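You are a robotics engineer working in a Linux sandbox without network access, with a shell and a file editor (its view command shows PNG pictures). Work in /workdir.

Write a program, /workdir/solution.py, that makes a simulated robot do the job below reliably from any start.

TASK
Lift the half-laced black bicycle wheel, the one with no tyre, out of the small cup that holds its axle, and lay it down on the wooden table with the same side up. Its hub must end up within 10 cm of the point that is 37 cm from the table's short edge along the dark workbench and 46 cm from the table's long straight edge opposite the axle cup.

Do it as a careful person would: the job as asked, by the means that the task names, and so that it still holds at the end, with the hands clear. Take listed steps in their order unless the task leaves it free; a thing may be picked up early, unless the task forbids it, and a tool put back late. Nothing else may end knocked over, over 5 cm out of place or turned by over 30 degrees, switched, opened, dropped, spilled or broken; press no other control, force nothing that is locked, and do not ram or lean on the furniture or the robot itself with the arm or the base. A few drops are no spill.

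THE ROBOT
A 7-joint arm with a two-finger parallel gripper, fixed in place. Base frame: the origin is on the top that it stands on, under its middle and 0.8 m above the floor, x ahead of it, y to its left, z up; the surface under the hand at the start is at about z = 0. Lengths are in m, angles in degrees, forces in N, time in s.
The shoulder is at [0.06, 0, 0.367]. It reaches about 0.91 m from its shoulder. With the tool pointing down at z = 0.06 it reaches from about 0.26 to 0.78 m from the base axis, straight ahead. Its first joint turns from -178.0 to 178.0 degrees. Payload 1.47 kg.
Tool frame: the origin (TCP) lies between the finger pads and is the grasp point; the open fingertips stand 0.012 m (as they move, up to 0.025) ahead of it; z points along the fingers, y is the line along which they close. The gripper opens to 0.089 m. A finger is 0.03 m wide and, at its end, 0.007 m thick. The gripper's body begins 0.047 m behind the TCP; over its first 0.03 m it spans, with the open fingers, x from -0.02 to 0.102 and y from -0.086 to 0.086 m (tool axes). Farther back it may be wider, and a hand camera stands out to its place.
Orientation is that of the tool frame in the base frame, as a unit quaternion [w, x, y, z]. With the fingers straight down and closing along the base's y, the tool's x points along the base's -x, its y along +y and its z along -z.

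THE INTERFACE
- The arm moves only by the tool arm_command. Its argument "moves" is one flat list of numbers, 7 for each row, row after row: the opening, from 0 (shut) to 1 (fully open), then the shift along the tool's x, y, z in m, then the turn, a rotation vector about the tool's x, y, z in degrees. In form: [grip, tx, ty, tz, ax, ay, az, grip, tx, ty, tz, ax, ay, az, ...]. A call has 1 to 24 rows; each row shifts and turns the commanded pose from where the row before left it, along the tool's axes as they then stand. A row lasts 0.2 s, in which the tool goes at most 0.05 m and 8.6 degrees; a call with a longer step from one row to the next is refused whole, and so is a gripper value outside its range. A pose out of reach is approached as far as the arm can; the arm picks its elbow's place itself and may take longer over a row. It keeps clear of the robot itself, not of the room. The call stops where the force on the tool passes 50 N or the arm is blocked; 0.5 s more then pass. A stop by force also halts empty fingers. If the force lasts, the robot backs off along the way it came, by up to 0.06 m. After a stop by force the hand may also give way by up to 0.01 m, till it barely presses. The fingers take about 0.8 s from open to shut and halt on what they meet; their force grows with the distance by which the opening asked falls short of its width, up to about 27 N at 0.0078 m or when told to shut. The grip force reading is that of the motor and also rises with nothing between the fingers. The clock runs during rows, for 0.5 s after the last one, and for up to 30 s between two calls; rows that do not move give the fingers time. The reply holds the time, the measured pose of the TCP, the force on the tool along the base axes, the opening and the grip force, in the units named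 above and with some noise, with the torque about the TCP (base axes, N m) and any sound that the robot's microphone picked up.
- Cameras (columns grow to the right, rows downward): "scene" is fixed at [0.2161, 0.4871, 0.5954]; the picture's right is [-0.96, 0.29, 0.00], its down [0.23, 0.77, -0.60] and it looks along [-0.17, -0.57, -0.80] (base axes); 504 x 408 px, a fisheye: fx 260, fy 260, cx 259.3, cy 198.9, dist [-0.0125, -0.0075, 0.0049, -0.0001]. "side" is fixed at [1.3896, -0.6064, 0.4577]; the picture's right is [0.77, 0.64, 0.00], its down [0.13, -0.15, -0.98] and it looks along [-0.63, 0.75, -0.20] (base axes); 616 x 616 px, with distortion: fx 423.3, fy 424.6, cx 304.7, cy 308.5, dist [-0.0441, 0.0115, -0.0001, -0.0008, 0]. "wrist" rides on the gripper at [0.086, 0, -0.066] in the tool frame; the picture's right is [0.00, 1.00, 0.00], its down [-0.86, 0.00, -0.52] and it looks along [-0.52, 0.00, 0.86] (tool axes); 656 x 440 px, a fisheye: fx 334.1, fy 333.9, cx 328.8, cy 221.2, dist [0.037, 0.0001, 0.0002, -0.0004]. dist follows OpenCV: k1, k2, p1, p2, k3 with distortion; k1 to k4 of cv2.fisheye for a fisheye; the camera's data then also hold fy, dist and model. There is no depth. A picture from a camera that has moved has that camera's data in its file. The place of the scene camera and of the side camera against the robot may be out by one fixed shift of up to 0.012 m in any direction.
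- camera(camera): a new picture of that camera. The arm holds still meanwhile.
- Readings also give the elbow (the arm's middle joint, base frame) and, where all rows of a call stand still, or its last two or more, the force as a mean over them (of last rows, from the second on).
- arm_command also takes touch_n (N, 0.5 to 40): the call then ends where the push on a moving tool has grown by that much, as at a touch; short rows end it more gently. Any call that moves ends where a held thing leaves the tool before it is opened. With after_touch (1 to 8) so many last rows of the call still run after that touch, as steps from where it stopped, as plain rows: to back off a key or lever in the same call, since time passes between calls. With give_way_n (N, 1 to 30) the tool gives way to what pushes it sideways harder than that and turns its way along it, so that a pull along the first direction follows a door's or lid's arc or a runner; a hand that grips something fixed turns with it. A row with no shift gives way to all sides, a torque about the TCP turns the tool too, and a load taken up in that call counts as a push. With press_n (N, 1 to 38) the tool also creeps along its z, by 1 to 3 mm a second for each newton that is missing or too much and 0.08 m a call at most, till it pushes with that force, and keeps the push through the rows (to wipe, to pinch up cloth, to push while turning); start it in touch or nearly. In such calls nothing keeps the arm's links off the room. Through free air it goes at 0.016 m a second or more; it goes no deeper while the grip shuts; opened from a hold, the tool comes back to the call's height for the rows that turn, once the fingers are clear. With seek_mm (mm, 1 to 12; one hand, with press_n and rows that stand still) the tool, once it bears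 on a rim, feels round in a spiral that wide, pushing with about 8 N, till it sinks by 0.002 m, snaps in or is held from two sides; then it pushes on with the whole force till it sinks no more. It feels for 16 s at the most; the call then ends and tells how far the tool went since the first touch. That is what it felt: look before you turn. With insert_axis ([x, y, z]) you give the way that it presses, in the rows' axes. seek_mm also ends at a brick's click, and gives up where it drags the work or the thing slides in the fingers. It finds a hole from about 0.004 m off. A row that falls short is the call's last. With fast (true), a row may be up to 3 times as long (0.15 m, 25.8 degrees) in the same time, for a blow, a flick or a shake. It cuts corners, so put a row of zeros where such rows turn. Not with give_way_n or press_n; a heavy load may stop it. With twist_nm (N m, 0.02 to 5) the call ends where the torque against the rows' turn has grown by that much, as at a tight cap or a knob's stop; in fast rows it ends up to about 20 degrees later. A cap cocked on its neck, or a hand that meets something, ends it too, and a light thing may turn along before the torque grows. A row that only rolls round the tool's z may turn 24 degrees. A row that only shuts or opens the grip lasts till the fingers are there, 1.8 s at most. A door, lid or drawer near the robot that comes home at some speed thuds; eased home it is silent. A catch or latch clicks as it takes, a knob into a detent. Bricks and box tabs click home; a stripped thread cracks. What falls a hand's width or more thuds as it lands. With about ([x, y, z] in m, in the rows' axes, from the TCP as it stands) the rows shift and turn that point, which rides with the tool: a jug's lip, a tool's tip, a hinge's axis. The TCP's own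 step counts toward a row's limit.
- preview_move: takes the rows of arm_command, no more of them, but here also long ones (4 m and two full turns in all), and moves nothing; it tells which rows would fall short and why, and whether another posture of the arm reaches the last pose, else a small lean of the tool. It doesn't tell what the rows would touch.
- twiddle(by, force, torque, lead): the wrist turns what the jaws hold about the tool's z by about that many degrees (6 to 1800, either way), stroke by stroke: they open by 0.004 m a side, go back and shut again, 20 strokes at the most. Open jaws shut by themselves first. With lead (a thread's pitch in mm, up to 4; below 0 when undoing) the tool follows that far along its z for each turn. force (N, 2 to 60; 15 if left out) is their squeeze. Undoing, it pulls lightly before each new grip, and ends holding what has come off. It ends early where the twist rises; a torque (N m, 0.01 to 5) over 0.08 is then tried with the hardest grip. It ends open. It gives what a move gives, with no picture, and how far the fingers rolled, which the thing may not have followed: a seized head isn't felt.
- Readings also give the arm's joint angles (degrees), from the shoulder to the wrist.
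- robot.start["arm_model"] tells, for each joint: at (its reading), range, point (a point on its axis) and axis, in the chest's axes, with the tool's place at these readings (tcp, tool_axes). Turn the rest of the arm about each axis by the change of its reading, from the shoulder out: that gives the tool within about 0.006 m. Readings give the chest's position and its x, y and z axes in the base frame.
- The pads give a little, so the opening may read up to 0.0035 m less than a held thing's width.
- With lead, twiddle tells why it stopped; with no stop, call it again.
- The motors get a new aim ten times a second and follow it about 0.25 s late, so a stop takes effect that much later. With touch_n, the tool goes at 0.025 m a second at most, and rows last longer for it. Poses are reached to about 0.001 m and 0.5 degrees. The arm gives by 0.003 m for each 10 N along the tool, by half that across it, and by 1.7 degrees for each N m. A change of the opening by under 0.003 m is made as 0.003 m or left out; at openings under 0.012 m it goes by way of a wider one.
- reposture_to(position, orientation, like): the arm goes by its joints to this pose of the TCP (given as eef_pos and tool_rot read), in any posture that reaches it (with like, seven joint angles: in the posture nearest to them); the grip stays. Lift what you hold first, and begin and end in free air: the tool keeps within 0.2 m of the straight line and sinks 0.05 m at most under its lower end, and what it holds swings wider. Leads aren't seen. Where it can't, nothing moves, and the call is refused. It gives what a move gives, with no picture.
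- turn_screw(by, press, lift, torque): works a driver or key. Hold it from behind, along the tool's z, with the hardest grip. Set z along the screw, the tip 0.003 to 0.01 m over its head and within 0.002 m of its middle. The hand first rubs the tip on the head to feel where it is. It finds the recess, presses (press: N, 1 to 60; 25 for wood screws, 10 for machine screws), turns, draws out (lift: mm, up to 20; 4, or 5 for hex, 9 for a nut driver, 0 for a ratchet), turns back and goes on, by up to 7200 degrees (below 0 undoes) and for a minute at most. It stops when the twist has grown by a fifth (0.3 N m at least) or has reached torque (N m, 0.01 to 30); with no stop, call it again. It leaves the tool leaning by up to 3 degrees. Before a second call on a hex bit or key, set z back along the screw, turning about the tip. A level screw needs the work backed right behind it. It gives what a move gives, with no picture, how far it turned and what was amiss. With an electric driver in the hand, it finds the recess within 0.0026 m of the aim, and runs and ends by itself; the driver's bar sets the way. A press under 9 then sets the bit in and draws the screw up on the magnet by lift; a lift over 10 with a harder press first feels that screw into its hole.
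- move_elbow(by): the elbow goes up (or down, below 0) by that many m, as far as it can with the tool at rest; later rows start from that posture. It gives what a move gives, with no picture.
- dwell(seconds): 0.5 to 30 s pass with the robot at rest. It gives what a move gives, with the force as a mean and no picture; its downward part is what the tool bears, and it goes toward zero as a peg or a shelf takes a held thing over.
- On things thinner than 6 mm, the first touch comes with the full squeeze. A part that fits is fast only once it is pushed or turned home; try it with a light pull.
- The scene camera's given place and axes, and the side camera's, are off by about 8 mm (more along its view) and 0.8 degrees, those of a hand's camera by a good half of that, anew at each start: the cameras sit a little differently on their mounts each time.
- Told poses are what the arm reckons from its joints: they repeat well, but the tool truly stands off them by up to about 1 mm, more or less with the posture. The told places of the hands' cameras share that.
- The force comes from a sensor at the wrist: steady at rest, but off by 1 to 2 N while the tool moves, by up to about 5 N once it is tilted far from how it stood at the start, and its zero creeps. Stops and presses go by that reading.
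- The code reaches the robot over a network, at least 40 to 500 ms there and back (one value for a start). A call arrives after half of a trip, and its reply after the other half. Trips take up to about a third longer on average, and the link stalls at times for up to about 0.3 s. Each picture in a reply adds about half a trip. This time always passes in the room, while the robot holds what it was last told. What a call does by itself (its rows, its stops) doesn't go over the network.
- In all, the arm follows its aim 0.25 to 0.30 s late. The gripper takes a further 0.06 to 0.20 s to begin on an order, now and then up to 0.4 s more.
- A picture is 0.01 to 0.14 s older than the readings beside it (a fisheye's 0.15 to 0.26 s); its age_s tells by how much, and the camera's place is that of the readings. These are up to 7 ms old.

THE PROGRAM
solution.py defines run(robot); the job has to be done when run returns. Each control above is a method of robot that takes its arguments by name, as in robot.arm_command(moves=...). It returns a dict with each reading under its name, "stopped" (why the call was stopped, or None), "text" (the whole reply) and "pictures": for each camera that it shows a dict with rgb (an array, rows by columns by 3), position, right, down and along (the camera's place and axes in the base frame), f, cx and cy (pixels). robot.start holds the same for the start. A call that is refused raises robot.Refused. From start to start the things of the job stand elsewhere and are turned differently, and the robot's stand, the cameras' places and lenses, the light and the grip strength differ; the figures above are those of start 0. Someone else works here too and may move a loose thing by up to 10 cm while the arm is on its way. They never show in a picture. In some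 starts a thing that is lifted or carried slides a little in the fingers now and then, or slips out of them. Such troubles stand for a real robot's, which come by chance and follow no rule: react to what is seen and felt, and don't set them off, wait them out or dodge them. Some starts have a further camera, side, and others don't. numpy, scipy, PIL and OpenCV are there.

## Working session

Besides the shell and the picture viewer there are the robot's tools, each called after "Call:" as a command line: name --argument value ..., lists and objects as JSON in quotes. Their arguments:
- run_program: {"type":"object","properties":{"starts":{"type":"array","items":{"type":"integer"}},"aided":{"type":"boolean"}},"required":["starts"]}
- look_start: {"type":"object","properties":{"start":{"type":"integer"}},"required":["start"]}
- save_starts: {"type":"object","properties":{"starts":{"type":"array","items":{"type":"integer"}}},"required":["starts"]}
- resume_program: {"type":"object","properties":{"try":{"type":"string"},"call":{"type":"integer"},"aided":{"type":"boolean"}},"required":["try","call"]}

Start 0 reads:
time_s: 0.0
eef_pos: [0.4471, 0.1925, 0.3878]
tool_rot: [0.001, 0.0, 1.0, 0.001]
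force: [0.0, 0.0, 0.0]
torque: [0.0, 0.0, 0.0]
opening: 0.0888
grasp_force: 0.1
joint angles: [66.5, -11.5, -36.7, 116.6, -7.2, 72.6, -147.5]
elbow: [0.082, -0.0281, 0.663]
chest position: [0.0, 0.0001, 0.367]
chest axes: [[1.0, 0.0004, 0.0], [-0.0004, 1.0, 0.0], [0.0, 0.0, 1.0]]
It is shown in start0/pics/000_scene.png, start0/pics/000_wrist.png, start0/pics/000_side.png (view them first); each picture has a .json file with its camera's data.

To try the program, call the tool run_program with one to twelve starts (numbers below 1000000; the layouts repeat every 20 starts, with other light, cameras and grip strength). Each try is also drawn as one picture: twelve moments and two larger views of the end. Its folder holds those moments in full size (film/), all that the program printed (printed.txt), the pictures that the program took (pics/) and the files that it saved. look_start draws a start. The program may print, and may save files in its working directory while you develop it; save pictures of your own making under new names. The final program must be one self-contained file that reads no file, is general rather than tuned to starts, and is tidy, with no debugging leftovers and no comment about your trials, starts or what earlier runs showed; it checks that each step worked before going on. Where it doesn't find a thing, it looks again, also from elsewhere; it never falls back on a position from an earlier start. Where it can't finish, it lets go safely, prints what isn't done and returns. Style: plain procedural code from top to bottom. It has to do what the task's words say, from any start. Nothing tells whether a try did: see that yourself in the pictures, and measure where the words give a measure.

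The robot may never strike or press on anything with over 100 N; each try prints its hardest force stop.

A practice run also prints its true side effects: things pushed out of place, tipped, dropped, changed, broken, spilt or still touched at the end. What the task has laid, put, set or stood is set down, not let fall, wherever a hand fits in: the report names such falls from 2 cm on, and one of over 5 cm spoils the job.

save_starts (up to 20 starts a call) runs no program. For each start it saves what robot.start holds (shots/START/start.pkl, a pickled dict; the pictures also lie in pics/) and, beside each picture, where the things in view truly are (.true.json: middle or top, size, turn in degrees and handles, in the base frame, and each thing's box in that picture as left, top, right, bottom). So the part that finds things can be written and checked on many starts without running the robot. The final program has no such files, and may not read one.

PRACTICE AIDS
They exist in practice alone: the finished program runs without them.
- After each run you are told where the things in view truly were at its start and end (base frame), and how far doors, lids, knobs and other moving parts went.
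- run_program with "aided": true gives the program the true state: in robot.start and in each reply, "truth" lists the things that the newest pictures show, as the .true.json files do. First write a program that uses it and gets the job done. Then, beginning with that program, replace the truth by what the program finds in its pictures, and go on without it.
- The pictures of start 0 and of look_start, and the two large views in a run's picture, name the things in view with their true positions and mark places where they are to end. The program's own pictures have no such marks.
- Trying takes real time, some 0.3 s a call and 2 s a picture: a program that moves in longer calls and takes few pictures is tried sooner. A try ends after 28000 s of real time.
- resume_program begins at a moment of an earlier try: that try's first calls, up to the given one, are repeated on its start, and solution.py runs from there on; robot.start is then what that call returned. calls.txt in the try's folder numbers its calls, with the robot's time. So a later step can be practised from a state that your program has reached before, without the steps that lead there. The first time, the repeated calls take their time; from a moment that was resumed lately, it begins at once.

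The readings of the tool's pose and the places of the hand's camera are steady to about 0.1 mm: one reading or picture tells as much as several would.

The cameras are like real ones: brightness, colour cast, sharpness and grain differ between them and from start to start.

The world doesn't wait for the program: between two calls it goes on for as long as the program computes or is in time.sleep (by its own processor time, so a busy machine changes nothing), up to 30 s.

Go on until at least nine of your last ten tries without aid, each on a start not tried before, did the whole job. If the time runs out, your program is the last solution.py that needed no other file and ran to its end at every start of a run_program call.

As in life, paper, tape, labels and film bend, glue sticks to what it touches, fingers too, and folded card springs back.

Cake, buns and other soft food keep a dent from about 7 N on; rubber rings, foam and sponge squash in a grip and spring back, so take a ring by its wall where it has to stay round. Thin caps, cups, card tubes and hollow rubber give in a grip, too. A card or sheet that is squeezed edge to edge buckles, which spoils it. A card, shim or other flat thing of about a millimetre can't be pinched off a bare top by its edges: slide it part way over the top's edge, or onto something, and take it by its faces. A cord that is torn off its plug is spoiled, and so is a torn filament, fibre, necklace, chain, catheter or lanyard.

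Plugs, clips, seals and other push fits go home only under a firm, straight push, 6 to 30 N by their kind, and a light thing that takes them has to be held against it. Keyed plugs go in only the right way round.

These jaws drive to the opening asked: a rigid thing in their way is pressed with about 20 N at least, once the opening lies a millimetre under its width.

```bash
cd /workdir; ls -laR . | head -50; cat start0/pics/*.json; nproc; python3 -c "import cv2, scipy, numpy; print(cv2.__version__, scipy.__version__, numpy.__version__)"; pip list 2>/dev/null
```

```text
.:
total 16
drwxr-xr-x  4 agent agent 4096 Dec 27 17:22 .
drwxr-xr-x 22 root  root  4096 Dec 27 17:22 ..
drwxr-xr-x  2 agent agent 4096 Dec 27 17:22 pics
drwxr-xr-x  3 agent agent 4096 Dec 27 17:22 start0

./pics:
total 8
drwxr-xr-x 2 agent agent 4096 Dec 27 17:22 .
drwxr-xr-x 4 agent agent 4096 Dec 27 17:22 ..

./start0:
total 12
drwxr-xr-x 3 agent agent 4096 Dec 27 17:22 .
drwxr-xr-x 4 agent agent 4096 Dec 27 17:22 ..
drwxr-xr-x 2 agent agent 4096 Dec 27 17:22 pics

./start0/pics:
total 1388
drwxr-xr-x 2 agent agent   4096 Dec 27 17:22 .
drwxr-xr-x 3 agent agent   4096 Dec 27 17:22 ..
-rw-r--r-- 1 agent agent    276 Jan  1  1970 000_scene.json
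-rw-r--r-- 1 agent agent 363696 Jan  1  1970 000_scene.png
-rw-r--r-- 1 agent agent    274 Jan  1  1970 000_side.json
-rw-r--r-- 1 agent agent 577519 Jan  1  1970 000_side.png
-rw-r--r-- 1 agent agent    267 Jan  1  1970 000_wrist.json
-rw-r--r-- 1 agent agent 456951 Jan  1  1970 000_wrist.png
{"position": [0.2161, 0.4871, 0.5954], "right": [-0.9581, 0.2864, 0.0], "down": [0.2294, 0.7675, -0.5986], "along": [-0.1714, -0.5735, -0.8011], "f": 260.0, "cx": 259.3, "cy": 198.9, "fy": 260.0, "dist": [-0.0125, -0.0075, 0.0049, -0.0001], "model": "fisheye", "age_s": 0.238}{"position": [1.3896, -0.6064, 0.4577], "right": [0.7666, 0.6421, 0.0], "down": [0.1284, -0.1533, -0.9798], "along": [-0.6292, 0.7511, -0.2], "f": 423.3, "cx": 304.7, "cy": 308.5, "fy": 424.6, "dist": [-0.0441, 0.0115, -0.0001, -0.0008, 0], "model": "radial", "age_s": 0.12}{"position": [0.3609, 0.1929, 0.4538], "right": [-0.0012, 1.0, 0.002], "down": [0.8552, -0.0, 0.5182], "along": [0.5182, 0.0023, -0.8552], "f": 334.1, "cx": 328.8, "cy": 221.2, "fy": 333.9, "dist": [0.037, 0.0001, 0.0002, -0.0004], "model": "fisheye", "age_s": 0.205}2
4.12.0 1.16.1 2.3.5
```

View /workdir/start0/pics/000_scene.png

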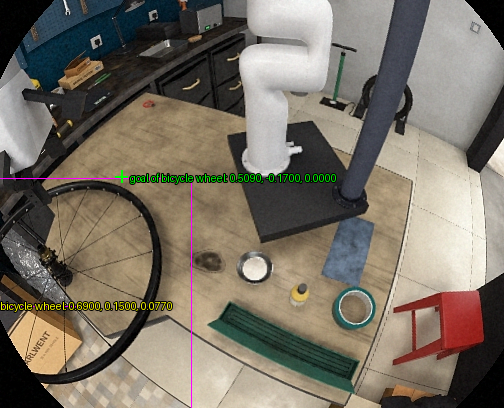

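View /workdir/start0/pics/000_wrist.png

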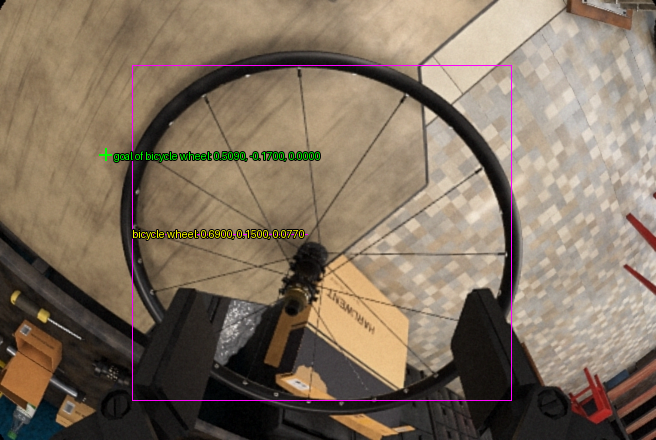

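View /workdir/start0/pics/000_side.png

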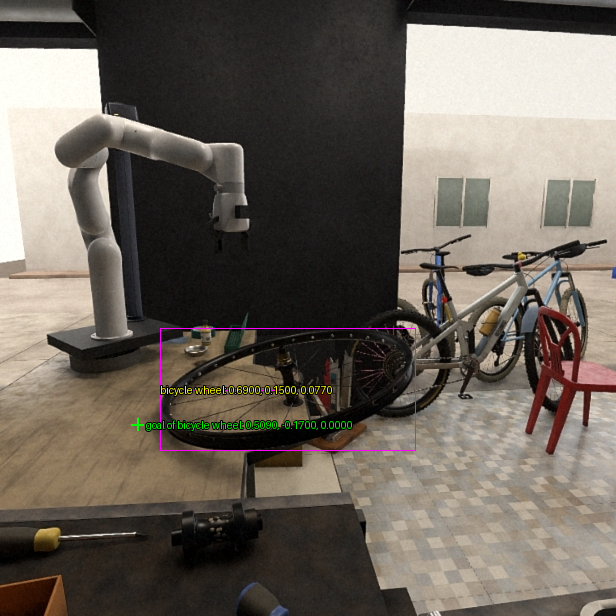

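Call:
save_starts --starts '[0,1,2,3,4,5,6,7,8,9,10,11,12,13,14,15,16,17,18,19]'

```text
shots/0: start.pkl, pics/000_scene.true.json, pics/000_wrist.true.json, pics/000_side.true.json
shots/1: start.pkl, pics/000_scene.true.json, pics/000_wrist.true.json, pics/000_side.true.json
shots/2: start.pkl, pics/000_scene.true.json, pics/000_wrist.true.json, pics/000_side.true.json
shots/3: start.pkl, pics/000_scene.true.json, pics/000_wrist.true.json, pics/000_side.true.json
shots/4: start.pkl, pics/000_scene.true.json, pics/000_wrist.true.json, pics/000_side.true.json
shots/5: start.pkl, pics/000_scene.true.json, pics/000_wrist.true.json, pics/000_side.true.json
shots/6: start.pkl, pics/000_scene.true.json, pics/000_wrist.true.json, pics/000_side.true.json
shots/7: start.pkl, pics/000_scene.true.json, pics/000_wrist.true.json, pics/000_side.true.json
shots/8: start.pkl, pics/000_scene.true.json, pics/000_wrist.true.json, pics/000_side.true.json
shots/9: start.pkl, pics/000_scene.true.json, pics/000_wrist.true.json, pics/000_side.true.json
shots/10: start.pkl, pics/000_scene.true.json, pics/000_wrist.true.json, pics/000_side.true.json
shots/11: start.pkl, pics/000_scene.true.json, pics/000_wrist.true.json, pics/000_side.true.json
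shots/12: start.pkl, pics/000_scene.true.json, pics/000_wrist.true.json, pics/000_side.true.json
shots/13: start.pkl, pics/000_scene.true.json, pics/000_wrist.true.json, pics/000_side.true.json
shots/14: start.pkl, pics/000_scene.true.json, pics/000_wrist.true.json, pics/000_side.true.json
shots/15: start.pkl, pics/000_scene.true.json, pics/000_wrist.true.json, pics/000_side.true.json
shots/16: start.pkl, pics/000_scene.true.json, pics/000_wrist.true.json, pics/000_side.true.json
shots/17: start.pkl, pics/000_scene.true.json, pics/000_wrist.true.json, pics/000_side.true.json
shots/18: start.pkl, pics/000_scene.true.json, pics/000_wrist.true.json, pics/000_side.true.json
shots/19: start.pkl, pics/000_scene.true.json, pics/000_wrist.true.json, pics/000_side.true.json
```

Call:
look_start --start 1

```text
time_s: 0.0
eef_pos: [0.4691, 0.0827, 0.34]
tool_rot: [0.001, -0.001, 1.0, 0.0]
force: [0.0, 0.0, 0.0]
torque: [0.0, 0.0, 0.0]
opening: 0.0889
grasp_force: 0.0
joint angles: [91.6, -34.9, -67.4, 124.0, -33.4, 73.9, -141.2]
elbow: [0.113, -0.15, 0.619]
chest position: [0.0, -0.0002, 0.367]
chest axes: [[1.0, 0.0004, 0.0], [-0.0004, 1.0, 0.0], [0.0, 0.0, 1.0]]
pictures: runs/002_start1/pics/000_scene.png, runs/002_start1/pics/000_wrist.png, runs/002_start1/pics/000_side.png
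```

```bash
cd /workdir; cat shots/0/pics/*.true.json; echo; python3 -c "
import pickle
d=pickle.load(open('shots/0/start.pkl','rb'))
for k,v in d.items():
    if k=='pictures':
        for c,p in v.items(): print(c,{a:(b if a!='rgb' else b.shape) for a,b in p.items()})
    else: print(k,v)
"
for i in $(seq 0 19); do echo $i; cat shots/$i/pics/000_wrist.true.json; echo; done
```

```text
{"time_s": 0.0, "things": [{"name": "bicycle wheel", "centre": [0.69, 0.15, 0.077], "size": [0.635, 0.635, 0.148], "yaw": -64.0, "tilt": 11, "foot_top_z": [-0.073, 0.227], "box": [-30, 178, 191, 438]}, {"name": "lacing table", "top": [0.262, -0.064, 0.0], "size": [1.22, 0.7], "yaw": -45.0}]}{"time_s": 0.0, "things": [{"name": "bicycle wheel", "centre": [0.69, 0.15, 0.077], "size": [0.635, 0.635, 0.148], "yaw": -64.0, "tilt": 11, "foot_top_z": [-0.073, 0.227], "box": [160, 328, 415, 450]}, {"name": "lacing table", "top": [0.262, -0.064, 0.0], "size": [1.22, 0.7], "yaw": -45.0}]}{"time_s": 0.0, "things": [{"name": "bicycle wheel", "centre": [0.69, 0.15, 0.077], "size": [0.635, 0.635, 0.148], "yaw": -64.0, "tilt": 11, "foot_top_z": [-0.073, 0.227], "box": [132, 65, 511, 400]}, {"name": "lacing table", "top": [0.262, -0.064, 0.0], "size": [1.22, 0.7], "yaw": -45.0}]}
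stopped None
text time_s: 0.0
eef_pos: [0.4471, 0.1925, 0.3878]
tool_rot: [0.001, 0.0, 1.0, 0.001]
force: [0.0, 0.0, 0.0]
torque: [0.0, 0.0, 0.0]
opening: 0.0888
grasp_force: 0.1
joint angles: [66.5, -11.5, -36.7, 116.6, -7.2, 72.6, -147.5]
elbow: [0.082, -0.0281, 0.663]
chest position: [0.0, 0.0001, 0.367]
chest axes: [[1.0, 0.0004, 0.0], [-0.0004, 1.0, 0.0], [0.0, 0.0, 1.0]]
time_s 0.0
eef_pos [0.4471, 0.1925, 0.3878]
tool_rot [0.001, 0.0, 1.0, 0.001]
force [0.0, 0.0, 0.0]
torque [0.0, 0.0, 0.0]
opening 0.0888
grasp_force 0.1
joint angles [66.5, -11.5, -36.7, 116.6, -7.2, 72.6, -147.5]
elbow [0.082, -0.0281, 0.663]
chest position [0.0, 0.0001, 0.367]
chest axes [[1.0, 0.0004, 0.0], [-0.0004, 1.0, 0.0], [0.0, 0.0, 1.0]]
scene {'position': array([0.2161, 0.4871, 0.5954]), 'right': array([-0.9581,  0.2864,  0.    ]), 'down': array([ 0.2294,  0.7675, -0.5986]), 'along': array([-0.1714, -0.5735, -0.8011]), 'f': 260.0, 'cx': 259.3, 'cy': 198.9, 'fy': 260.0, 'dist': array([-0.0125, -0.0075,  0.0049, -0.0001]), 'model': 'fisheye', 'age_s': 0.238, 'rgb': (408, 504, 3)}
wrist {'position': array([0.3609, 0.1929, 0.4538]), 'right': array([-0.0012,  1.    ,  0.002 ]), 'down': array([ 0.8552, -0.    ,  0.5182]), 'along': array([ 0.5182,  0.0023, -0.8552]), 'f': 334.1, 'cx': 328.8, 'cy': 221.2, 'fy': 333.9, 'dist': array([ 0.037 ,  0.0001,  0.0002, -0.0004]), 'model': 'fisheye', 'age_s': 0.205, 'rgb': (440, 656, 3)}
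side {'position': array([ 1.3896, -0.6064,  0.4577]), 'right': array([0.7666, 0.6421, 0.    ]), 'down': array([ 0.1284, -0.1533, -0.9798]), 'along': array([-0.6292,  0.7511, -0.2   ]), 'f': 423.3, 'cx': 304.7, 'cy': 308.5, 'fy': 424.6, 'dist': array([-0.0441,  0.0115, -0.0001, -0.0008,  0.    ]), 'model': 'radial', 'age_s': 0.12, 'rgb': (616, 616, 3)}
arm_model {'at': [66.49, -11.47, -36.74, 116.61, -7.16, 72.6, -147.51], 'range': [[-175.0, 175.0], [-116.0, 118.0], [-175.0, 175.0], [-3.0, 181.0], [-175.0, 175.0], [-95.0, 178.0], [-175.0, 175.0]], 'point': [[0.06, 0.0, 0.0], [0.06, 0.0, 0.0], [0.0368, -0.0534, 0.2872], [0.082, -0.0282, 0.2955], [0.3825, 0.1513, 0.2675], [0.3825, 0.1513, 0.2675], [0.4469, 0.1922, 0.1707]], 'axis': [[0.0, 0.0, 1.0], [-0.917, 0.3989, 0.0], [-0.0793, -0.1824, 0.98], [-0.5009, 0.8573, 0.119], [0.8061, 0.5122, -0.2964], [-0.5363, 0.844, -0.0001], [0.0023, 0.0014, -1.0]], 'slides': [False, False, False, False, False, False, False], 'tcp': [0.4472, 0.1924, 0.0209], 'tool_axes': [[-1.0, 0.0009, -0.0023], [0.0009, 1.0, 0.0014], [0.0023, 0.0014, -1.0]]}
0
{"time_s": 0.0, "things": [{"name": "bicycle wheel", "centre": [0.69, 0.15, 0.077], "size": [0.635, 0.635, 0.148], "yaw": -64.0, "tilt": 11, "foot_top_z": [-0.073, 0.227], "box": [132, 65, 511, 400]}, {"name": "lacing table", "top": [0.262, -0.064, 0.0], "size": [1.22, 0.7], "yaw": -45.0}]}
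1
{"time_s": 0.0, "things": [{"name": "bicycle wheel", "centre": [0.69, 0.15, 0.077], "size": [0.635, 0.635, 0.148], "yaw": -64.0, "tilt": 11, "foot_top_z": [-0.073, 0.227], "box": [172, 33, 593, 420]}, {"name": "lacing table", "top": [0.262, -0.064, 0.0], "size": [1.22, 0.7], "yaw": -45.0}]}
2
{"time_s": 0.0, "things": [{"name": "bicycle wheel", "centre": [0.655, 0.185, 0.077], "size": [0.635, 0.635, 0.148], "yaw": -64.0, "tilt": 11, "foot_top_z": [-0.073, 0.227], "box": [95, 205, 490, 432]}, {"name": "lacing table", "top": [0.226, -0.028, 0.0], "size": [1.22, 0.7], "yaw": -45.0}, {"name": "bottle cap", "centre": [0.056, 0.382, 0.089], "size": [0.018, 0.018, 0.016], "yaw": -45.0, "tilt": 0, "foot_top_z": [0.081, 0.097], "box": [460, -100, 502, -64]}, {"name": "nipple dish", "centre": [0.127, 0.283, 0.011], "size": [0.084, 0.082, 0.021], "yaw": -45.0, "tilt": 0, "foot_top_z": [0.0, 0.021], "box": [299, -43, 395, 46]}, {"name": "oil bottle", "centre": [0.056, 0.382, 0.047], "size": [0.038, 0.038, 0.093], "yaw": -45.0, "tilt": 0, "foot_top_z": [0.0, 0.093], "box": [419, -98, 497, -30]}, {"name": "spoke box lid", "centre": [0.135, 0.503, 0.058], "handles": [[0.143, 0.511, 0.081]], "moves": "turns", "axis": [-0.71, 0.71, 0.0], "pivot": [0.127, 0.495, 0.032], "now": 115.0, "shut_open": [0.0, 150.0], "box": [411, -117, 724, 180]}, {"name": "spoke box", "centre": [0.109, 0.477, 0.015], "size": [0.315, 0.05, 0.03], "yaw": -45.0, "tilt": 0, "foot_top_z": [0.0, 0.03], "box": [381, -142, 683, 152]}, {"name": "spare spoke", "centre": [0.099, 0.467, 0.005], "size": [0.004, 0.004, 0.296], "yaw": -139.0, "tilt": 90, "foot_top_z": [0.002, 0.007], "box": [394, -120, 654, 118]}, {"name": "spare spoke", "centre": [0.106, 0.474, 0.005], "size": [0.004, 0.004, 0.296], "yaw": -139.0, "tilt":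 90, "foot_top_z": [0.002, 0.007], "box": [399, -113, 656, 124]}, {"name": "spare spoke", "centre": [0.113, 0.481, 0.005], "size": [0.004, 0.004, 0.296], "yaw": -139.0, "tilt": 90, "foot_top_z": [0.002, 0.007], "box": [405, -106, 658, 129]}, {"name": "spare spoke", "centre": [0.12, 0.488, 0.005], "size": [0.004, 0.004, 0.296], "yaw": -139.0, "tilt": 90, "foot_top_z": [0.002, 0.007], "box": [410, -100, 659, 135]}, {"name": "rim tape", "centre": [-0.057, 0.453, 0.016], "size": [0.098, 0.096, 0.032], "yaw": -45.0, "tilt": 0, "foot_top_z": [0.0, 0.032], "box": [454, -163, 596, -66]}]}
3
{"time_s": 0.0, "things": [{"name": "bicycle wheel", "centre": [0.69, 0.15, 0.077], "size": [0.635, 0.635, 0.148], "yaw": -64.0, "tilt": 11, "foot_top_z": [-0.073, 0.227], "box": [163, 141, 527, 423]}, {"name": "lacing table", "top": [0.262, -0.064, 0.0], "size": [1.22, 0.7], "yaw": -45.0}, {"name": "nipple dish", "centre": [0.163, 0.248, 0.011], "size": [0.084, 0.082, 0.021], "yaw": -45.0, "tilt": 0, "foot_top_z": [0.0, 0.021], "box": [382, -63, 459, 10]}, {"name": "bottle cap", "centre": [0.092, 0.347, 0.089], "size": [0.018, 0.018, 0.016], "yaw": -45.0, "tilt": 0, "foot_top_z": [0.081, 0.097], "box": [506, -95, 539, -66]}]}
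4
{"time_s": 0.0, "things": [{"name": "bicycle wheel", "centre": [0.655, 0.115, 0.077], "size": [0.635, 0.635, 0.148], "yaw": -64.0, "tilt": 11, "foot_top_z": [-0.073, 0.227], "box": [222, 15, 633, 425]}, {"name": "lacing table", "top": [0.226, -0.099, 0.0], "size": [1.22, 0.7], "yaw": -45.0}]}
5
{"time_s": 0.0, "things": [{"name": "bicycle wheel", "centre": [0.69, 0.15, 0.077], "size": [0.635, 0.635, 0.148], "yaw": -64.0, "tilt": 11, "foot_top_z": [-0.073, 0.227], "box": [130, 103, 551, 434]}, {"name": "lacing table", "top": [0.262, -0.064, 0.0], "size": [1.22, 0.7], "yaw": -45.0}, {"name": "nipple dish", "centre": [0.163, 0.248, 0.011], "size": [0.084, 0.082, 0.021], "yaw": -45.0, "tilt": 0, "foot_top_z": [0.0, 0.021], "box": [374, -140, 472, -57]}, {"name": "bottle cap", "centre": [0.092, 0.347, 0.089], "size": [0.018, 0.018, 0.016], "yaw": -45.0, "tilt": 0, "foot_top_z": [0.081, 0.097]}]}
6
{"time_s": 0.0, "things": [{"name": "bicycle wheel", "centre": [0.725, 0.114, 0.077], "size": [0.635, 0.635, 0.148], "yaw": -64.0, "tilt": 11, "foot_top_z": [-0.073, 0.227], "box": [161, 131, 541, 429]}, {"name": "lacing table", "top": [0.297, -0.099, 0.0], "size": [1.22, 0.7], "yaw": -45.0}, {"name": "nipple dish", "centre": [0.198, 0.212, 0.011], "size": [0.084, 0.082, 0.021], "yaw": -45.0, "tilt": 0, "foot_top_z": [0.0, 0.021], "box": [389, -84, 473, -6]}, {"name": "bottle cap", "centre": [0.127, 0.311, 0.089], "size": [0.018, 0.018, 0.016], "yaw": -45.0, "tilt": 0, "foot_top_z": [0.081, 0.097], "box": [517, -118, 556, -85]}]}
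7
{"time_s": 0.0, "things": [{"name": "bicycle wheel", "centre": [0.619, 0.15, 0.077], "size": [0.635, 0.635, 0.148], "yaw": -64.0, "tilt": 11, "foot_top_z": [-0.073, 0.227], "box": [364, 111, 675, 429]}, {"name": "lacing table", "top": [0.191, -0.064, 0.0], "size": [1.22, 0.7], "yaw": -45.0}]}
8
{"time_s": 0.0, "things": [{"name": "bicycle wheel", "centre": [0.655, 0.185, 0.077], "size": [0.635, 0.635, 0.148], "yaw": -64.0, "tilt": 11, "foot_top_z": [-0.073, 0.227], "box": [72, 108, 434, 415]}, {"name": "lacing table", "top": [0.226, -0.028, 0.0], "size": [1.22, 0.7], "yaw": -45.0}, {"name": "spoke box lid", "centre": [0.135, 0.503, 0.058], "handles": [[0.143, 0.511, 0.081]], "moves": "turns", "axis": [-0.71, 0.71, 0.0], "pivot": [0.127, 0.495, 0.032], "now": 115.0, "shut_open": [0.0, 150.0], "box": [348, -175, 664, 88]}, {"name": "bottle cap", "centre": [0.056, 0.382, 0.089], "size": [0.018, 0.018, 0.016], "yaw": -45.0, "tilt": 0, "foot_top_z": [0.081, 0.097], "box": [352, -173, 378, -150]}, {"name": "nipple dish", "centre": [0.127, 0.283, 0.011], "size": [0.084, 0.082, 0.021], "yaw": -45.0, "tilt": 0, "foot_top_z": [0.0, 0.021], "box": [223, -111, 308, -35]}, {"name": "oil bottle", "centre": [0.056, 0.382, 0.047], "size": [0.038, 0.038, 0.093], "yaw": -45.0, "tilt": 0, "foot_top_z": [0.0, 0.093], "box": [339, -161, 386, -110]}, {"name": "spoke box", "centre": [0.109, 0.477, 0.015], "size": [0.315, 0.05, 0.03], "yaw": -45.0, "tilt": 0, "foot_top_z": [0.0, 0.03], "box": [327, -175, 620, 62]}, {"name": "spare spoke", "centre": [0.12, 0.488, 0.005], "size": [0.004, 0.004, 0.296], "yaw": -139.0, "tilt": 90, "foot_top_z": [0.002, 0.007], "box": [348, -157, 592, 44]}, {"name": "spare spoke", "centre": [0.113, 0.481, 0.005], "size": [0.004, 0.004, 0.296], "yaw": -139.0, "tilt":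 90, "foot_top_z": [0.002, 0.007], "box": [344, -162, 588, 38]}, {"name": "spare spoke", "centre": [0.106, 0.474, 0.005], "size": [0.004, 0.004, 0.296], "yaw": -139.0, "tilt": 90, "foot_top_z": [0.002, 0.007], "box": [340, -166, 584, 32]}, {"name": "spare spoke", "centre": [0.099, 0.467, 0.005], "size": [0.004, 0.004, 0.296], "yaw": -139.0, "tilt": 90, "foot_top_z": [0.002, 0.007], "box": [336, -171, 580, 26]}]}
9
{"time_s": 0.0, "things": [{"name": "bicycle wheel", "centre": [0.619, 0.15, 0.077], "size": [0.635, 0.635, 0.148], "yaw": -64.0, "tilt": 11, "foot_top_z": [-0.073, 0.227], "box": [182, -17, 603, 389]}, {"name": "lacing table", "top": [0.191, -0.064, 0.0], "size": [1.22, 0.7], "yaw": -45.0}]}
10
{"time_s": 0.0, "things": [{"name": "bicycle wheel", "centre": [0.69, 0.15, 0.077], "size": [0.635, 0.635, 0.148], "yaw": -64.0, "tilt": 11, "foot_top_z": [-0.073, 0.227], "box": [245, 2, 638, 407]}, {"name": "lacing table", "top": [0.262, -0.064, 0.0], "size": [1.22, 0.7], "yaw": -45.0}]}
11
{"time_s": 0.0, "things": [{"name": "bicycle wheel", "centre": [0.69, 0.15, 0.077], "size": [0.635, 0.635, 0.148], "yaw": -64.0, "tilt": 11, "foot_top_z": [-0.073, 0.227], "box": [119, 82, 530, 421]}, {"name": "lacing table", "top": [0.262, -0.064, 0.0], "size": [1.22, 0.7], "yaw": -45.0}, {"name": "nipple dish", "centre": [0.163, 0.247, 0.011], "size": [0.084, 0.082, 0.021], "yaw": -45.0, "tilt": 0, "foot_top_z": [0.0, 0.021], "box": [345, -152, 435, -78]}]}
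12
{"time_s": 0.0, "things": [{"name": "bicycle wheel", "centre": [0.655, 0.115, 0.077], "size": [0.635, 0.635, 0.148], "yaw": -64.0, "tilt": 11, "foot_top_z": [-0.073, 0.227], "box": [406, 126, 692, 431]}, {"name": "lacing table", "top": [0.226, -0.099, 0.0], "size": [1.22, 0.7], "yaw": -45.0}]}
13
{"time_s": 0.0, "things": [{"name": "bicycle wheel", "centre": [0.69, 0.15, 0.077], "size": [0.635, 0.635, 0.148], "yaw": -64.0, "tilt": 11, "foot_top_z": [-0.073, 0.227], "box": [141, 132, 530, 430]}, {"name": "lacing table", "top": [0.262, -0.064, 0.0], "size": [1.22, 0.7], "yaw": -45.0}, {"name": "nipple dish", "centre": [0.163, 0.248, 0.011], "size": [0.084, 0.082, 0.021], "yaw": -45.0, "tilt": 0, "foot_top_z": [0.0, 0.021], "box": [369, -93, 454, -15]}, {"name": "bottle cap", "centre": [0.092, 0.347, 0.089], "size": [0.018, 0.018, 0.016], "yaw": -45.0, "tilt": 0, "foot_top_z": [0.081, 0.097], "box": [501, -133, 542, -98]}]}
14
{"time_s": 0.0, "things": [{"name": "bicycle wheel", "centre": [0.69, 0.079, 0.077], "size": [0.635, 0.635, 0.148], "yaw": -64.0, "tilt": 11, "foot_top_z": [-0.073, 0.227], "box": [318, 155, 673, 457]}, {"name": "lacing table", "top": [0.262, -0.134, 0.0], "size": [1.22, 0.7], "yaw": -45.0}]}
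15
{"time_s": 0.0, "things": [{"name": "bicycle wheel", "centre": [0.619, 0.15, 0.077], "size": [0.635, 0.635, 0.148], "yaw": -64.0, "tilt": 11, "foot_top_z": [-0.073, 0.227], "box": [395, 132, 709, 454]}, {"name": "lacing table", "top": [0.191, -0.064, 0.0], "size": [1.22, 0.7], "yaw": -45.0}]}
16
{"time_s": 0.0, "things": [{"name": "bicycle wheel", "centre": [0.69, 0.221, 0.077], "size": [0.635, 0.635, 0.148], "yaw": -64.0, "tilt": 11, "foot_top_z": [-0.073, 0.227], "box": [397, 120, 716, 458]}, {"name": "lacing table", "top": [0.262, 0.007, 0.0], "size": [1.22, 0.7], "yaw": -45.0}, {"name": "spoke key", "centre": [0.342, -0.455, 0.004], "size": [0.075, 0.053, 0.011], "yaw": -45.0, "tilt": 0, "foot_top_z": [-0.001, 0.009], "box": [112, 65, 159, 124]}]}
17
{"time_s": 0.0, "things": [{"name": "bicycle wheel", "centre": [0.69, 0.079, 0.077], "size": [0.635, 0.635, 0.148], "yaw": -64.0, "tilt": 11, "foot_top_z": [-0.073, 0.227], "box": [117, 67, 539, 419]}, {"name": "lacing table", "top": [0.262, -0.134, 0.0], "size": [1.22, 0.7], "yaw": -45.0}, {"name": "nipple dish", "centre": [0.163, 0.177, 0.011], "size": [0.084, 0.082, 0.021], "yaw": -45.0, "tilt": 0, "foot_top_z": [0.0, 0.021], "box": [353, -169, 448, -94]}]}
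18
{"time_s": 0.0, "things": [{"name": "bicycle wheel", "centre": [0.761, 0.15, 0.077], "size": [0.635, 0.635, 0.148], "yaw": -64.0, "tilt": 11, "foot_top_z": [-0.073, 0.227], "box": [297, 97, 637, 424]}, {"name": "lacing table", "top": [0.332, -0.064, 0.0], "size": [1.22, 0.7], "yaw": -45.0}]}
19
{"time_s": 0.0, "things": [{"name": "bicycle wheel", "centre": [0.725, 0.115, 0.077], "size": [0.635, 0.635, 0.148], "yaw": -64.0, "tilt": 11, "foot_top_z": [-0.073, 0.227], "box": [51, 95, 416, 442]}, {"name": "lacing table", "top": [0.297, -0.099, 0.0], "size": [1.22, 0.7], "yaw": -45.0}, {"name": "spoke box lid", "centre": [0.206, 0.433, 0.058], "handles": [[0.214, 0.44, 0.081]], "moves": "turns", "axis": [-0.71, 0.71, 0.0], "pivot": [0.198, 0.424, 0.032], "now": 115.0, "shut_open": [0.0, 150.0], "box": [330, -175, 625, 61]}, {"name": "bottle cap", "centre": [0.127, 0.311, 0.089], "size": [0.018, 0.018, 0.016], "yaw": -45.0, "tilt": 0, "foot_top_z": [0.081, 0.097], "box": [319, -175, 339, -167]}, {"name": "nipple dish", "centre": [0.198, 0.212, 0.011], "size": [0.084, 0.082, 0.021], "yaw": -45.0, "tilt": 0, "foot_top_z": [0.0, 0.021], "box": [190, -123, 279, -45]}, {"name": "spoke box", "centre": [0.18, 0.407, 0.015], "size": [0.315, 0.05, 0.03], "yaw": -45.0, "tilt": 0, "foot_top_z": [0.0, 0.03], "box": [294, -175, 596, 43]}, {"name": "spare spoke", "centre": [0.191, 0.417, 0.005], "size": [0.004, 0.004, 0.296], "yaw": -139.0, "tilt": 90, "foot_top_z": [0.002, 0.007], "box": [329, -168, 571, 26]}, {"name": "spare spoke", "centre": [0.184, 0.41, 0.005], "size": [0.004, 0.004, 0.296], "yaw": -139.0, "tilt": 90, "foot_top_z": [0.002, 0.007], "box": [322, -173, 566, 20]}, {"name": "oil bottle", "centre": [0.127, 0.311, 0.047], "size": [0.038, 0.038, 0.093], "yaw": -45.0, "tilt":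 0, "foot_top_z": [0.0, 0.093], "box": [306, -174, 352, -125]}, {"name": "spare spoke", "centre": [0.177, 0.403, 0.005], "size": [0.004, 0.004, 0.296], "yaw": -139.0, "tilt": 90, "foot_top_z": [0.002, 0.007], "box": [316, -175, 560, 13]}, {"name": "spare spoke", "centre": [0.17, 0.396, 0.005], "size": [0.004, 0.004, 0.296], "yaw": -139.0, "tilt": 90, "foot_top_z": [0.002, 0.007], "box": [310, -175, 545, 4]}]}
```

View /workdir/runs/002_start1/pics/000_scene.png

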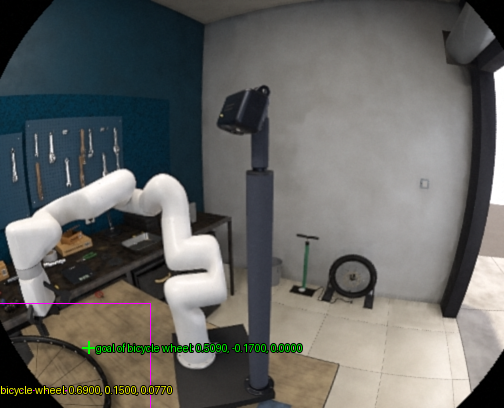

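View /workdir/runs/002_start1/pics/000_wrist.png

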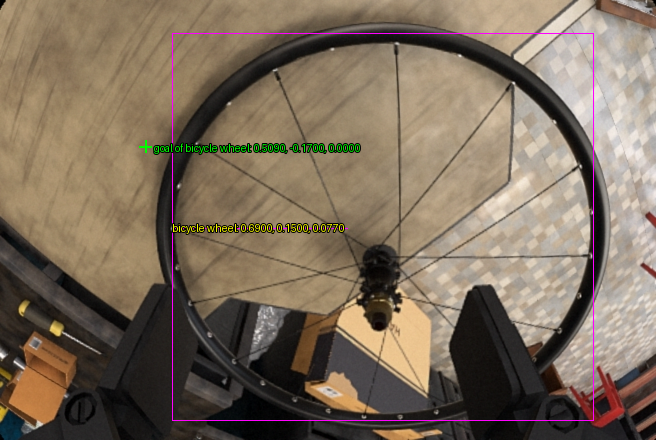

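View /workdir/runs/002_start1/pics/000_side.png

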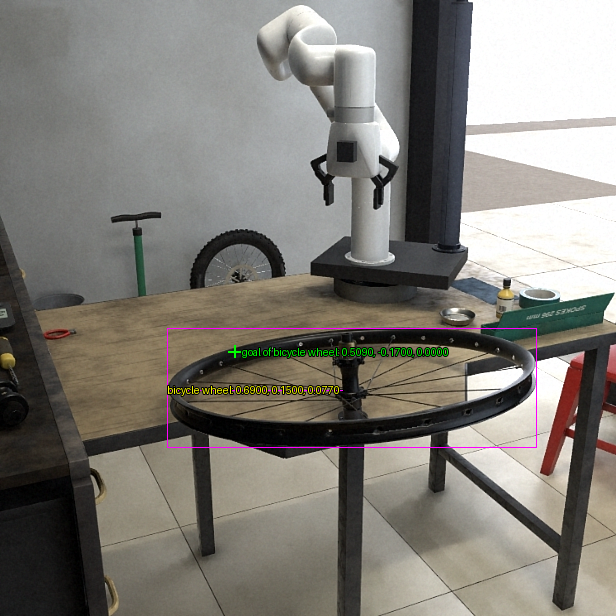

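```bash
cd /workdir; mkdir -p my; cat > my/mont.py <<'E'
import pickle,cv2,numpy as np
for cam,(w,h) in dict(wrist=(492,330),scene=(480,390),side=(480,480)).items():
    for part in range(2):
        ims=[]
        for i in range(part*10,part*10+10):
            d=pickle.load(open(f'shots/{i}/start.pkl','rb'))
            im=d['pictures'][cam]['rgb'][:,:,::-1].copy()
            im=cv2.resize(im,(w,h),interpolation=cv2.INTER_AREA)
            cv2.putText(im,str(i),(5,25),0,0.9,(0,255,255),2)
            ims.append(im)
        ims+= [np.zeros_like(ims[0])]*2
        cv2.imwrite(f'my/m_{cam}{part}.png',np.vstack([np.hstack(ims[r*4:r*4+4]) for r in range(3)]))
for i in range(20):
    d=pickle.load(open(f'shots/{i}/start.pkl','rb'))
    print(i,d['eef_pos'],d['tool_rot'],d['joint angles'],d['chest position'])
    for c,p in d['pictures'].items(): print('   ',c,p['position'],p['along'],p['f'],p['rgb'].shape,p.get('model'),p.get('dist'))
E
python3 my/mont.py
```

```text
0 [0.4471, 0.1925, 0.3878] [0.001, 0.0, 1.0, 0.001] [66.5, -11.5, -36.7, 116.6, -7.2, 72.6, -147.5] [0.0, 0.0001, 0.367]
    scene [0.2161 0.4871 0.5954] [-0.1714 -0.5735 -0.8011] 260.0 (408, 504, 3) fisheye [-0.0125 -0.0075  0.0049 -0.0001]
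    wrist [0.3609 0.1929 0.4538] [ 0.5182  0.0023 -0.8552] 334.1 (440, 656, 3) fisheye [ 0.037   0.0001  0.0002 -0.0004]
    side [ 1.3896 -0.6064  0.4577] [-0.6292  0.7511 -0.2   ] 423.3 (616, 616, 3) radial [-0.0441  0.0115 -0.0001 -0.0008  0.    ]
1 [0.4691, 0.0827, 0.34] [0.001, -0.001, 1.0, 0.0] [91.6, -34.9, -67.4, 124.0, -33.4, 73.9, -141.2] [0.0, -0.0002, 0.367]
    scene [0.0429 0.6294 0.7681] [-0.3154 -0.9189 -0.2368] 260.0 (408, 504, 3) fisheye [-0.0125 -0.0075  0.0049 -0.0001]
    wrist [0.3827 0.0829 0.4061] [ 5.178e-01  2.000e-04 -8.555e-01] 334.1 (440, 656, 3) fisheye [ 0.037   0.0001  0.0002 -0.0004]
    side [1.9087 0.5404 0.6592] [-0.8774 -0.3391 -0.3394] 786.7 (616, 616, 3) radial [-0.0441  0.0115 -0.0001 -0.0008  0.    ]
2 [0.2543, 0.2684, 0.2812] [0.0, -0.001, 1.0, 0.0] [46.9, -24.2, 6.8, 148.2, 3.4, 56.0, -128.8] [0.0001, -0.0001, 0.3672]
    scene [0.2071 0.6397 0.5982] [-0.5758 -0.4588 -0.6767] 260.0 (408, 504, 3) fisheye [-0.0125 -0.0075  0.0049 -0.0001]
    wrist [0.1685 0.2681 0.3473] [ 5.174e-01  6.000e-04 -8.558e-01] 334.1 (440, 656, 3) fisheye [ 0.037   0.0001  0.0002 -0.0004]
    side [ 1.1993 -0.6953  0.5089] [-0.4872  0.8353 -0.2547] 401.9 (616, 616, 3) radial [-0.0441  0.0115 -0.0001 -0.0008  0.    ]
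3 [0.3382, 0.138, 0.3874] [0.002, -0.001, 1.0, -0.002] [57.2, -37.0, -23.5, 136.7, -14.4, 78.2, -139.0] [-0.0, -0.0, 0.3669]
    scene [0.3834 0.6393 0.6026] [-0.7353 -0.4773 -0.4811] 260.0 (408, 504, 3) fisheye [-0.0125 -0.0075  0.0049 -0.0001]
    wrist [0.2515 0.1382 0.4533] [ 5.198e-01 -8.000e-04 -8.543e-01] 334.1 (440, 656, 3) fisheye [ 0.037   0.0001  0.0002 -0.0004]
    side [1.511  0.6059 0.5617] [-0.7326 -0.5762 -0.3624] 660.6 (616, 616, 3) radial [-0.0441  0.0115 -0.0001 -0.0008  0.    ]
4 [0.4515, -0.0352, 0.3363] [0.0, -0.002, 1.0, 0.002] [79.9, -52.3, -64.7, 127.2, -45.8, 84.1, -146.7] [0.0001, -0.0001, 0.3669]
    scene [0.4015 0.4802 0.6028] [ 0.0638 -0.8786 -0.4732] 260.0 (408, 504, 3) fisheye [-0.0125 -0.0075  0.0049 -0.0001]
    wrist [ 0.3654 -0.0358  0.4025] [ 0.518   0.0063 -0.8553] 334.1 (440, 656, 3) fisheye [ 0.037   0.0001  0.0002 -0.0004]
    side [1.5975 0.273  0.537 ] [-0.8956 -0.2352 -0.3776] 786.7 (616, 616, 3) radial [-0.0441  0.0115 -0.0001 -0.0008  0.    ]
5 [0.4069, 0.1559, 0.3235] [0.0, 0.001, 1.0, 0.0] [72.8, -23.9, -43.8, 134.2, -18.0, 64.7, -140.4] [-0.0001, -0.0001, 0.367]
    scene [0.2284 0.6466 0.5929] [ 0.3753 -0.1519 -0.9144] 260.0 (408, 504, 3) fisheye [-0.0125 -0.0075  0.0049 -0.0001]
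    wrist [0.3207 0.1558 0.3898] [ 5.160e-01 -3.000e-04 -8.566e-01] 334.1 (440, 656, 3) fisheye [ 0.037   0.0001  0.0002 -0.0004]
    side [ 1.6016 -0.258   0.4837] [-0.8655  0.4145 -0.2811] 561.7 (616, 616, 3) radial [-0.0441  0.0115 -0.0001 -0.0008  0.    ]
6 [0.3989, 0.1009, 0.3595] [-0.001, -0.002, 1.0, 0.002] [71.3, -35.5, -44.6, 133.4, -24.8, 75.0, -140.9] [0.0, -0.0, 0.3671]
    scene [0.0551 0.6364 0.5963] [ 0.2274 -0.6067 -0.7617] 260.0 (408, 504, 3) fisheye [-0.0125 -0.0075  0.0049 -0.0001]
    wrist [0.3121 0.1003 0.4259] [ 0.5153  0.0053 -0.857 ] 334.1 (440, 656, 3) fisheye [ 0.037   0.0001  0.0002 -0.0004]
    side [1.0666 1.0321 0.4195] [-0.2593 -0.9506 -0.1703] 425.4 (616, 616, 3) radial [-0.0441  0.0115 -0.0001 -0.0008  0.    ]
7 [0.2997, -0.2288, 0.374] [0.0, 0.0, 1.0, 0.0] [-50.3, -28.9, 5.4, 136.1, 2.8, 72.7, 133.7] [-0.0001, -0.0001, 0.3669]
    scene [0.4047 0.6426 0.7527] [ 0.2093 -0.3275 -0.9214] 260.0 (408, 504, 3) fisheye [-0.0125 -0.0075  0.0049 -0.0001]
    wrist [ 0.2132 -0.2292  0.4404] [ 5.185e-01  8.000e-04 -8.550e-01] 334.1 (440, 656, 3) fisheye [ 0.037   0.0001  0.0002 -0.0004]
    side [ 1.1034 -0.7519  0.5496] [-0.4308  0.849  -0.306 ] 402.3 (616, 616, 3) radial [-0.0441  0.0115 -0.0001 -0.0008  0.    ]
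8 [0.3482, 0.3507, 0.3421] [-0.002, -0.001, 1.0, 0.001] [42.9, -3.5, 7.4, 118.3, 0.7, 65.2, -130.1] [-0.0001, 0.0001, 0.367]
    scene [0.2217 0.6477 0.5911] [ 0.0763 -0.1024 -0.9918] 260.0 (408, 504, 3) fisheye [-0.0125 -0.0075  0.0049 -0.0001]
    wrist [0.2617 0.3504 0.4087] [ 0.5144  0.0025 -0.8576] 334.1 (440, 656, 3) fisheye [ 0.037   0.0001  0.0002 -0.0004]
    side [1.3319 0.8718 0.4532] [-0.5737 -0.7938 -0.2016] 486.4 (616, 616, 3) radial [-0.0441  0.0115 -0.0001 -0.0008  0.    ]
9 [0.4638, 0.069, 0.3716] [0.0, -0.001, 1.0, 0.0] [90.0, -38.8, -63.3, 121.0, -34.6, 80.7, -140.9] [-0.0001, 0.0, 0.367]
    scene [0.0592 0.4988 0.753 ] [ 0.4084 -0.0566 -0.911 ] 260.0 (408, 504, 3) fisheye [-0.0125 -0.0075  0.0049 -0.0001]
    wrist [0.3769 0.0687 0.4375] [ 5.185e-01  2.000e-04 -8.551e-01] 334.1 (440, 656, 3) fisheye [ 0.037   0.0001  0.0002 -0.0004]
    side [ 1.1607 -0.7523  0.4173] [-0.4791  0.8627 -0.1618] 403.8 (616, 616, 3) radial [-0.0441  0.0115 -0.0001 -0.0008  0.    ]
10 [0.4991, -0.0411, 0.3675] [0.001, 0.0, 1.0, -0.001] [89.5, -47.9, -70.5, 114.3, -44.5, 87.1, -149.8] [-0.0001, -0.0, 0.367]
    scene [0.2146 0.4794 0.7661] [-0.2406 -0.9142 -0.3261] 260.0 (408, 504, 3) fisheye [-0.0125 -0.0075  0.0049 -0.0001]
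    wrist [ 0.4125 -0.0414  0.4338] [ 0.5175 -0.0016 -0.8557] 334.1 (440, 656, 3) fisheye [ 0.037   0.0001  0.0002 -0.0004]
    side [ 1.5071 -0.3777  0.6012] [-0.7477  0.5195 -0.4135] 487.7 (616, 616, 3) radial [-0.0441  0.0115 -0.0001 -0.0008  0.    ]
11 [0.4413, 0.1857, 0.3349] [0.0, 0.0, 1.0, 0.0] [68.1, -11.7, -39.6, 125.1, -8.2, 64.1, -147.3] [0.0002, 0.0, 0.3671]
    scene [0.0565 0.6414 0.7537] [ 0.2868 -0.382  -0.8785] 260.0 (408, 504, 3) fisheye [-0.0125 -0.0075  0.0049 -0.0001]
    wrist [0.3551 0.1859 0.4012] [ 5.179e-01 -3.000e-04 -8.555e-01] 334.1 (440, 656, 3) fisheye [ 0.037   0.0001  0.0002 -0.0004]
    side [ 1.3381 -0.6712  0.4017] [-0.5763  0.8039 -0.1471] 413.5 (616, 616, 3) radial [-0.0441  0.0115 -0.0001 -0.0008  0.    ]
12 [0.317, -0.35, 0.3751] [0.0, 0.0, 1.0, 0.0] [-56.7, -8.3, 2.8, 118.0, 0.4, 70.3, 125.9] [0.0, -0.0001, 0.3668]
    scene [0.3848 0.4925 0.7587] [-0.6768 -0.3314 -0.6573] 260.0 (408, 504, 3) fisheye [-0.0125 -0.0075  0.0049 -0.0001]
    wrist [ 0.2307 -0.3505  0.4412] [ 5.171e-01 -1.000e-04 -8.559e-01] 334.1 (440, 656, 3) fisheye [ 0.037   0.0001  0.0002 -0.0004]
    side [ 1.4334 -0.4945  0.5934] [-0.7299  0.5598 -0.3923] 419.6 (616, 616, 3) radial [-0.0441  0.0115 -0.0001 -0.0008  0.    ]
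13 [0.3618, 0.1516, 0.3537] [0.0, 0.0, 1.0, 0.0] [57.3, -30.2, -25.9, 137.7, -13.5, 70.5, -140.9] [-0.0, 0.0002, 0.3671]
    scene [0.2169 0.6291 0.606 ] [-0.1409 -0.9323 -0.3331] 260.0 (408, 504, 3) fisheye [-0.0125 -0.0075  0.0049 -0.0001]
    wrist [0.2756 0.1512 0.42  ] [ 5.162e-01  3.000e-04 -8.565e-01] 334.1 (440, 656, 3) fisheye [ 0.037   0.0001  0.0002 -0.0004]
    side [1.6014 0.4944 0.4359] [-0.8559 -0.4658 -0.2245] 786.7 (616, 616, 3) radial [-0.0441  0.0115 -0.0001 -0.0008  0.    ]
14 [0.3365, -0.2296, 0.3019] [0.0, 0.0, 1.0, 0.0] [-49.7, -20.0, 9.3, 141.1, 3.7, 58.7, 137.2] [0.0002, -0.0002, 0.3669]
    scene [0.0403 0.6389 0.5965] [-0.4334 -0.4932 -0.7543] 260.0 (408, 504, 3) fisheye [-0.0125 -0.0075  0.0049 -0.0001]
    wrist [ 0.2496 -0.2296  0.3678] [ 5.179e-01 -7.000e-04 -8.555e-01] 334.1 (440, 656, 3) fisheye [ 0.037   0.0001  0.0002 -0.0004]
    side [1.0119 0.9538 0.6293] [-0.2463 -0.9058 -0.3449] 433.0 (616, 616, 3) radial [-0.0441  0.0115 -0.0001 -0.0008  0.    ]
15 [0.2953, -0.2924, 0.3072] [0.0, 0.0, 1.0, 0.0] [-57.0, -16.9, 5.5, 137.6, 1.9, 59.3, 127.2] [0.0, -0.0, 0.3668]
    scene [0.0589 0.4966 0.7531] [ 0.3984 -0.1552 -0.904 ] 260.0 (408, 504, 3) fisheye [-0.0125 -0.0075  0.0049 -0.0001]
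    wrist [ 0.2092 -0.2927  0.3735] [ 0.5158 -0.     -0.8566] 334.1 (440, 656, 3) fisheye [ 0.037   0.0001  0.0002 -0.0004]
    side [0.8648 1.0851 0.4841] [-0.184  -0.9569 -0.2249] 419.4 (616, 616, 3) radial [-0.0441  0.0115 -0.0001 -0.0008  0.    ]
16 [0.3877, -0.2127, 0.3041] [0.0, 0.001, 1.0, 0.001] [-53.2, -14.4, 19.1, 135.1, 5.5, 58.7, 142.6] [-0.0001, 0.0002, 0.367]
    scene [0.2096 0.6378 0.7577] [-0.463  -0.5435 -0.7002] 260.0 (408, 504, 3) fisheye [-0.0125 -0.0075  0.0049 -0.0001]
    wrist [ 0.3015 -0.2126  0.3685] [ 0.5184 -0.0011 -0.8551] 334.1 (440, 656, 3) fisheye [ 0.037   0.0001  0.0002 -0.0004]
    side [1.3475 0.8793 0.5752] [-0.5495 -0.7666 -0.3321] 502.2 (616, 616, 3) radial [-0.0441  0.0115 -0.0001 -0.0008  0.    ]
17 [0.4504, 0.1071, 0.3222] [0.0, 0.0, 1.0, 0.0] [92.9, -36.0, -66.2, 128.3, -34.5, 71.6, -136.2] [-0.0, 0.0001, 0.367]
    scene [0.2189 0.6281 0.6086] [-0.0465 -0.9754 -0.2153] 260.0 (408, 504, 3) fisheye [-0.0125 -0.0075  0.0049 -0.0001]
    wrist [0.3641 0.1065 0.3885] [ 0.5163 -0.002  -0.8565] 334.1 (440, 656, 3) fisheye [ 0.037   0.0001  0.0002 -0.0004]
    side [1.6548 0.1953 0.4886] [-0.9269 -0.2027 -0.3158] 786.7 (616, 616, 3) radial [-0.0441  0.0115 -0.0001 -0.0008  0.    ]
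18 [0.4505, -0.1079, 0.3835] [0.0, -0.001, 1.0, 0.0] [-101.1, -46.8, 62.5, 119.3, 40.3, 87.6, 129.5] [0.0001, 0.0001, 0.3669]
    scene [0.3856 0.4901 0.7594] [-0.6444 -0.4405 -0.625 ] 260.0 (408, 504, 3) fisheye [-0.0125 -0.0075  0.0049 -0.0001]
    wrist [ 0.3635 -0.1084  0.4494] [ 0.5165  0.0009 -0.8563] 334.1 (440, 656, 3) fisheye [ 0.037   0.0001  0.0002 -0.0004]
    side [0.9539 1.0532 0.6258] [-0.145  -0.9274 -0.3449] 419.4 (616, 616, 3) radial [-0.0441  0.0115 -0.0001 -0.0008  0.    ]
19 [0.4337, 0.3113, 0.3473] [0.0, 0.0, 1.0, 0.0] [32.8, 2.5, 7.1, 110.7, -0.3, 66.9, -140.0] [-0.0001, 0.0001, 0.367]
    scene [0.0433 0.6358 0.5974] [-0.2966 -0.6316 -0.7163] 260.0 (408, 504, 3) fisheye [-0.0125 -0.0075  0.0049 -0.0001]
    wrist [0.3473 0.3115 0.4135] [ 5.173e-01 -4.000e-04 -8.558e-01] 334.1 (440, 656, 3) fisheye [ 0.037   0.0001  0.0002 -0.0004]
    side [ 1.3832 -0.6481  0.5405] [-0.5882  0.7545 -0.291 ] 421.7 (616, 616, 3) radial [-0.0441  0.0115 -0.0001 -0.0008  0.    ]
```

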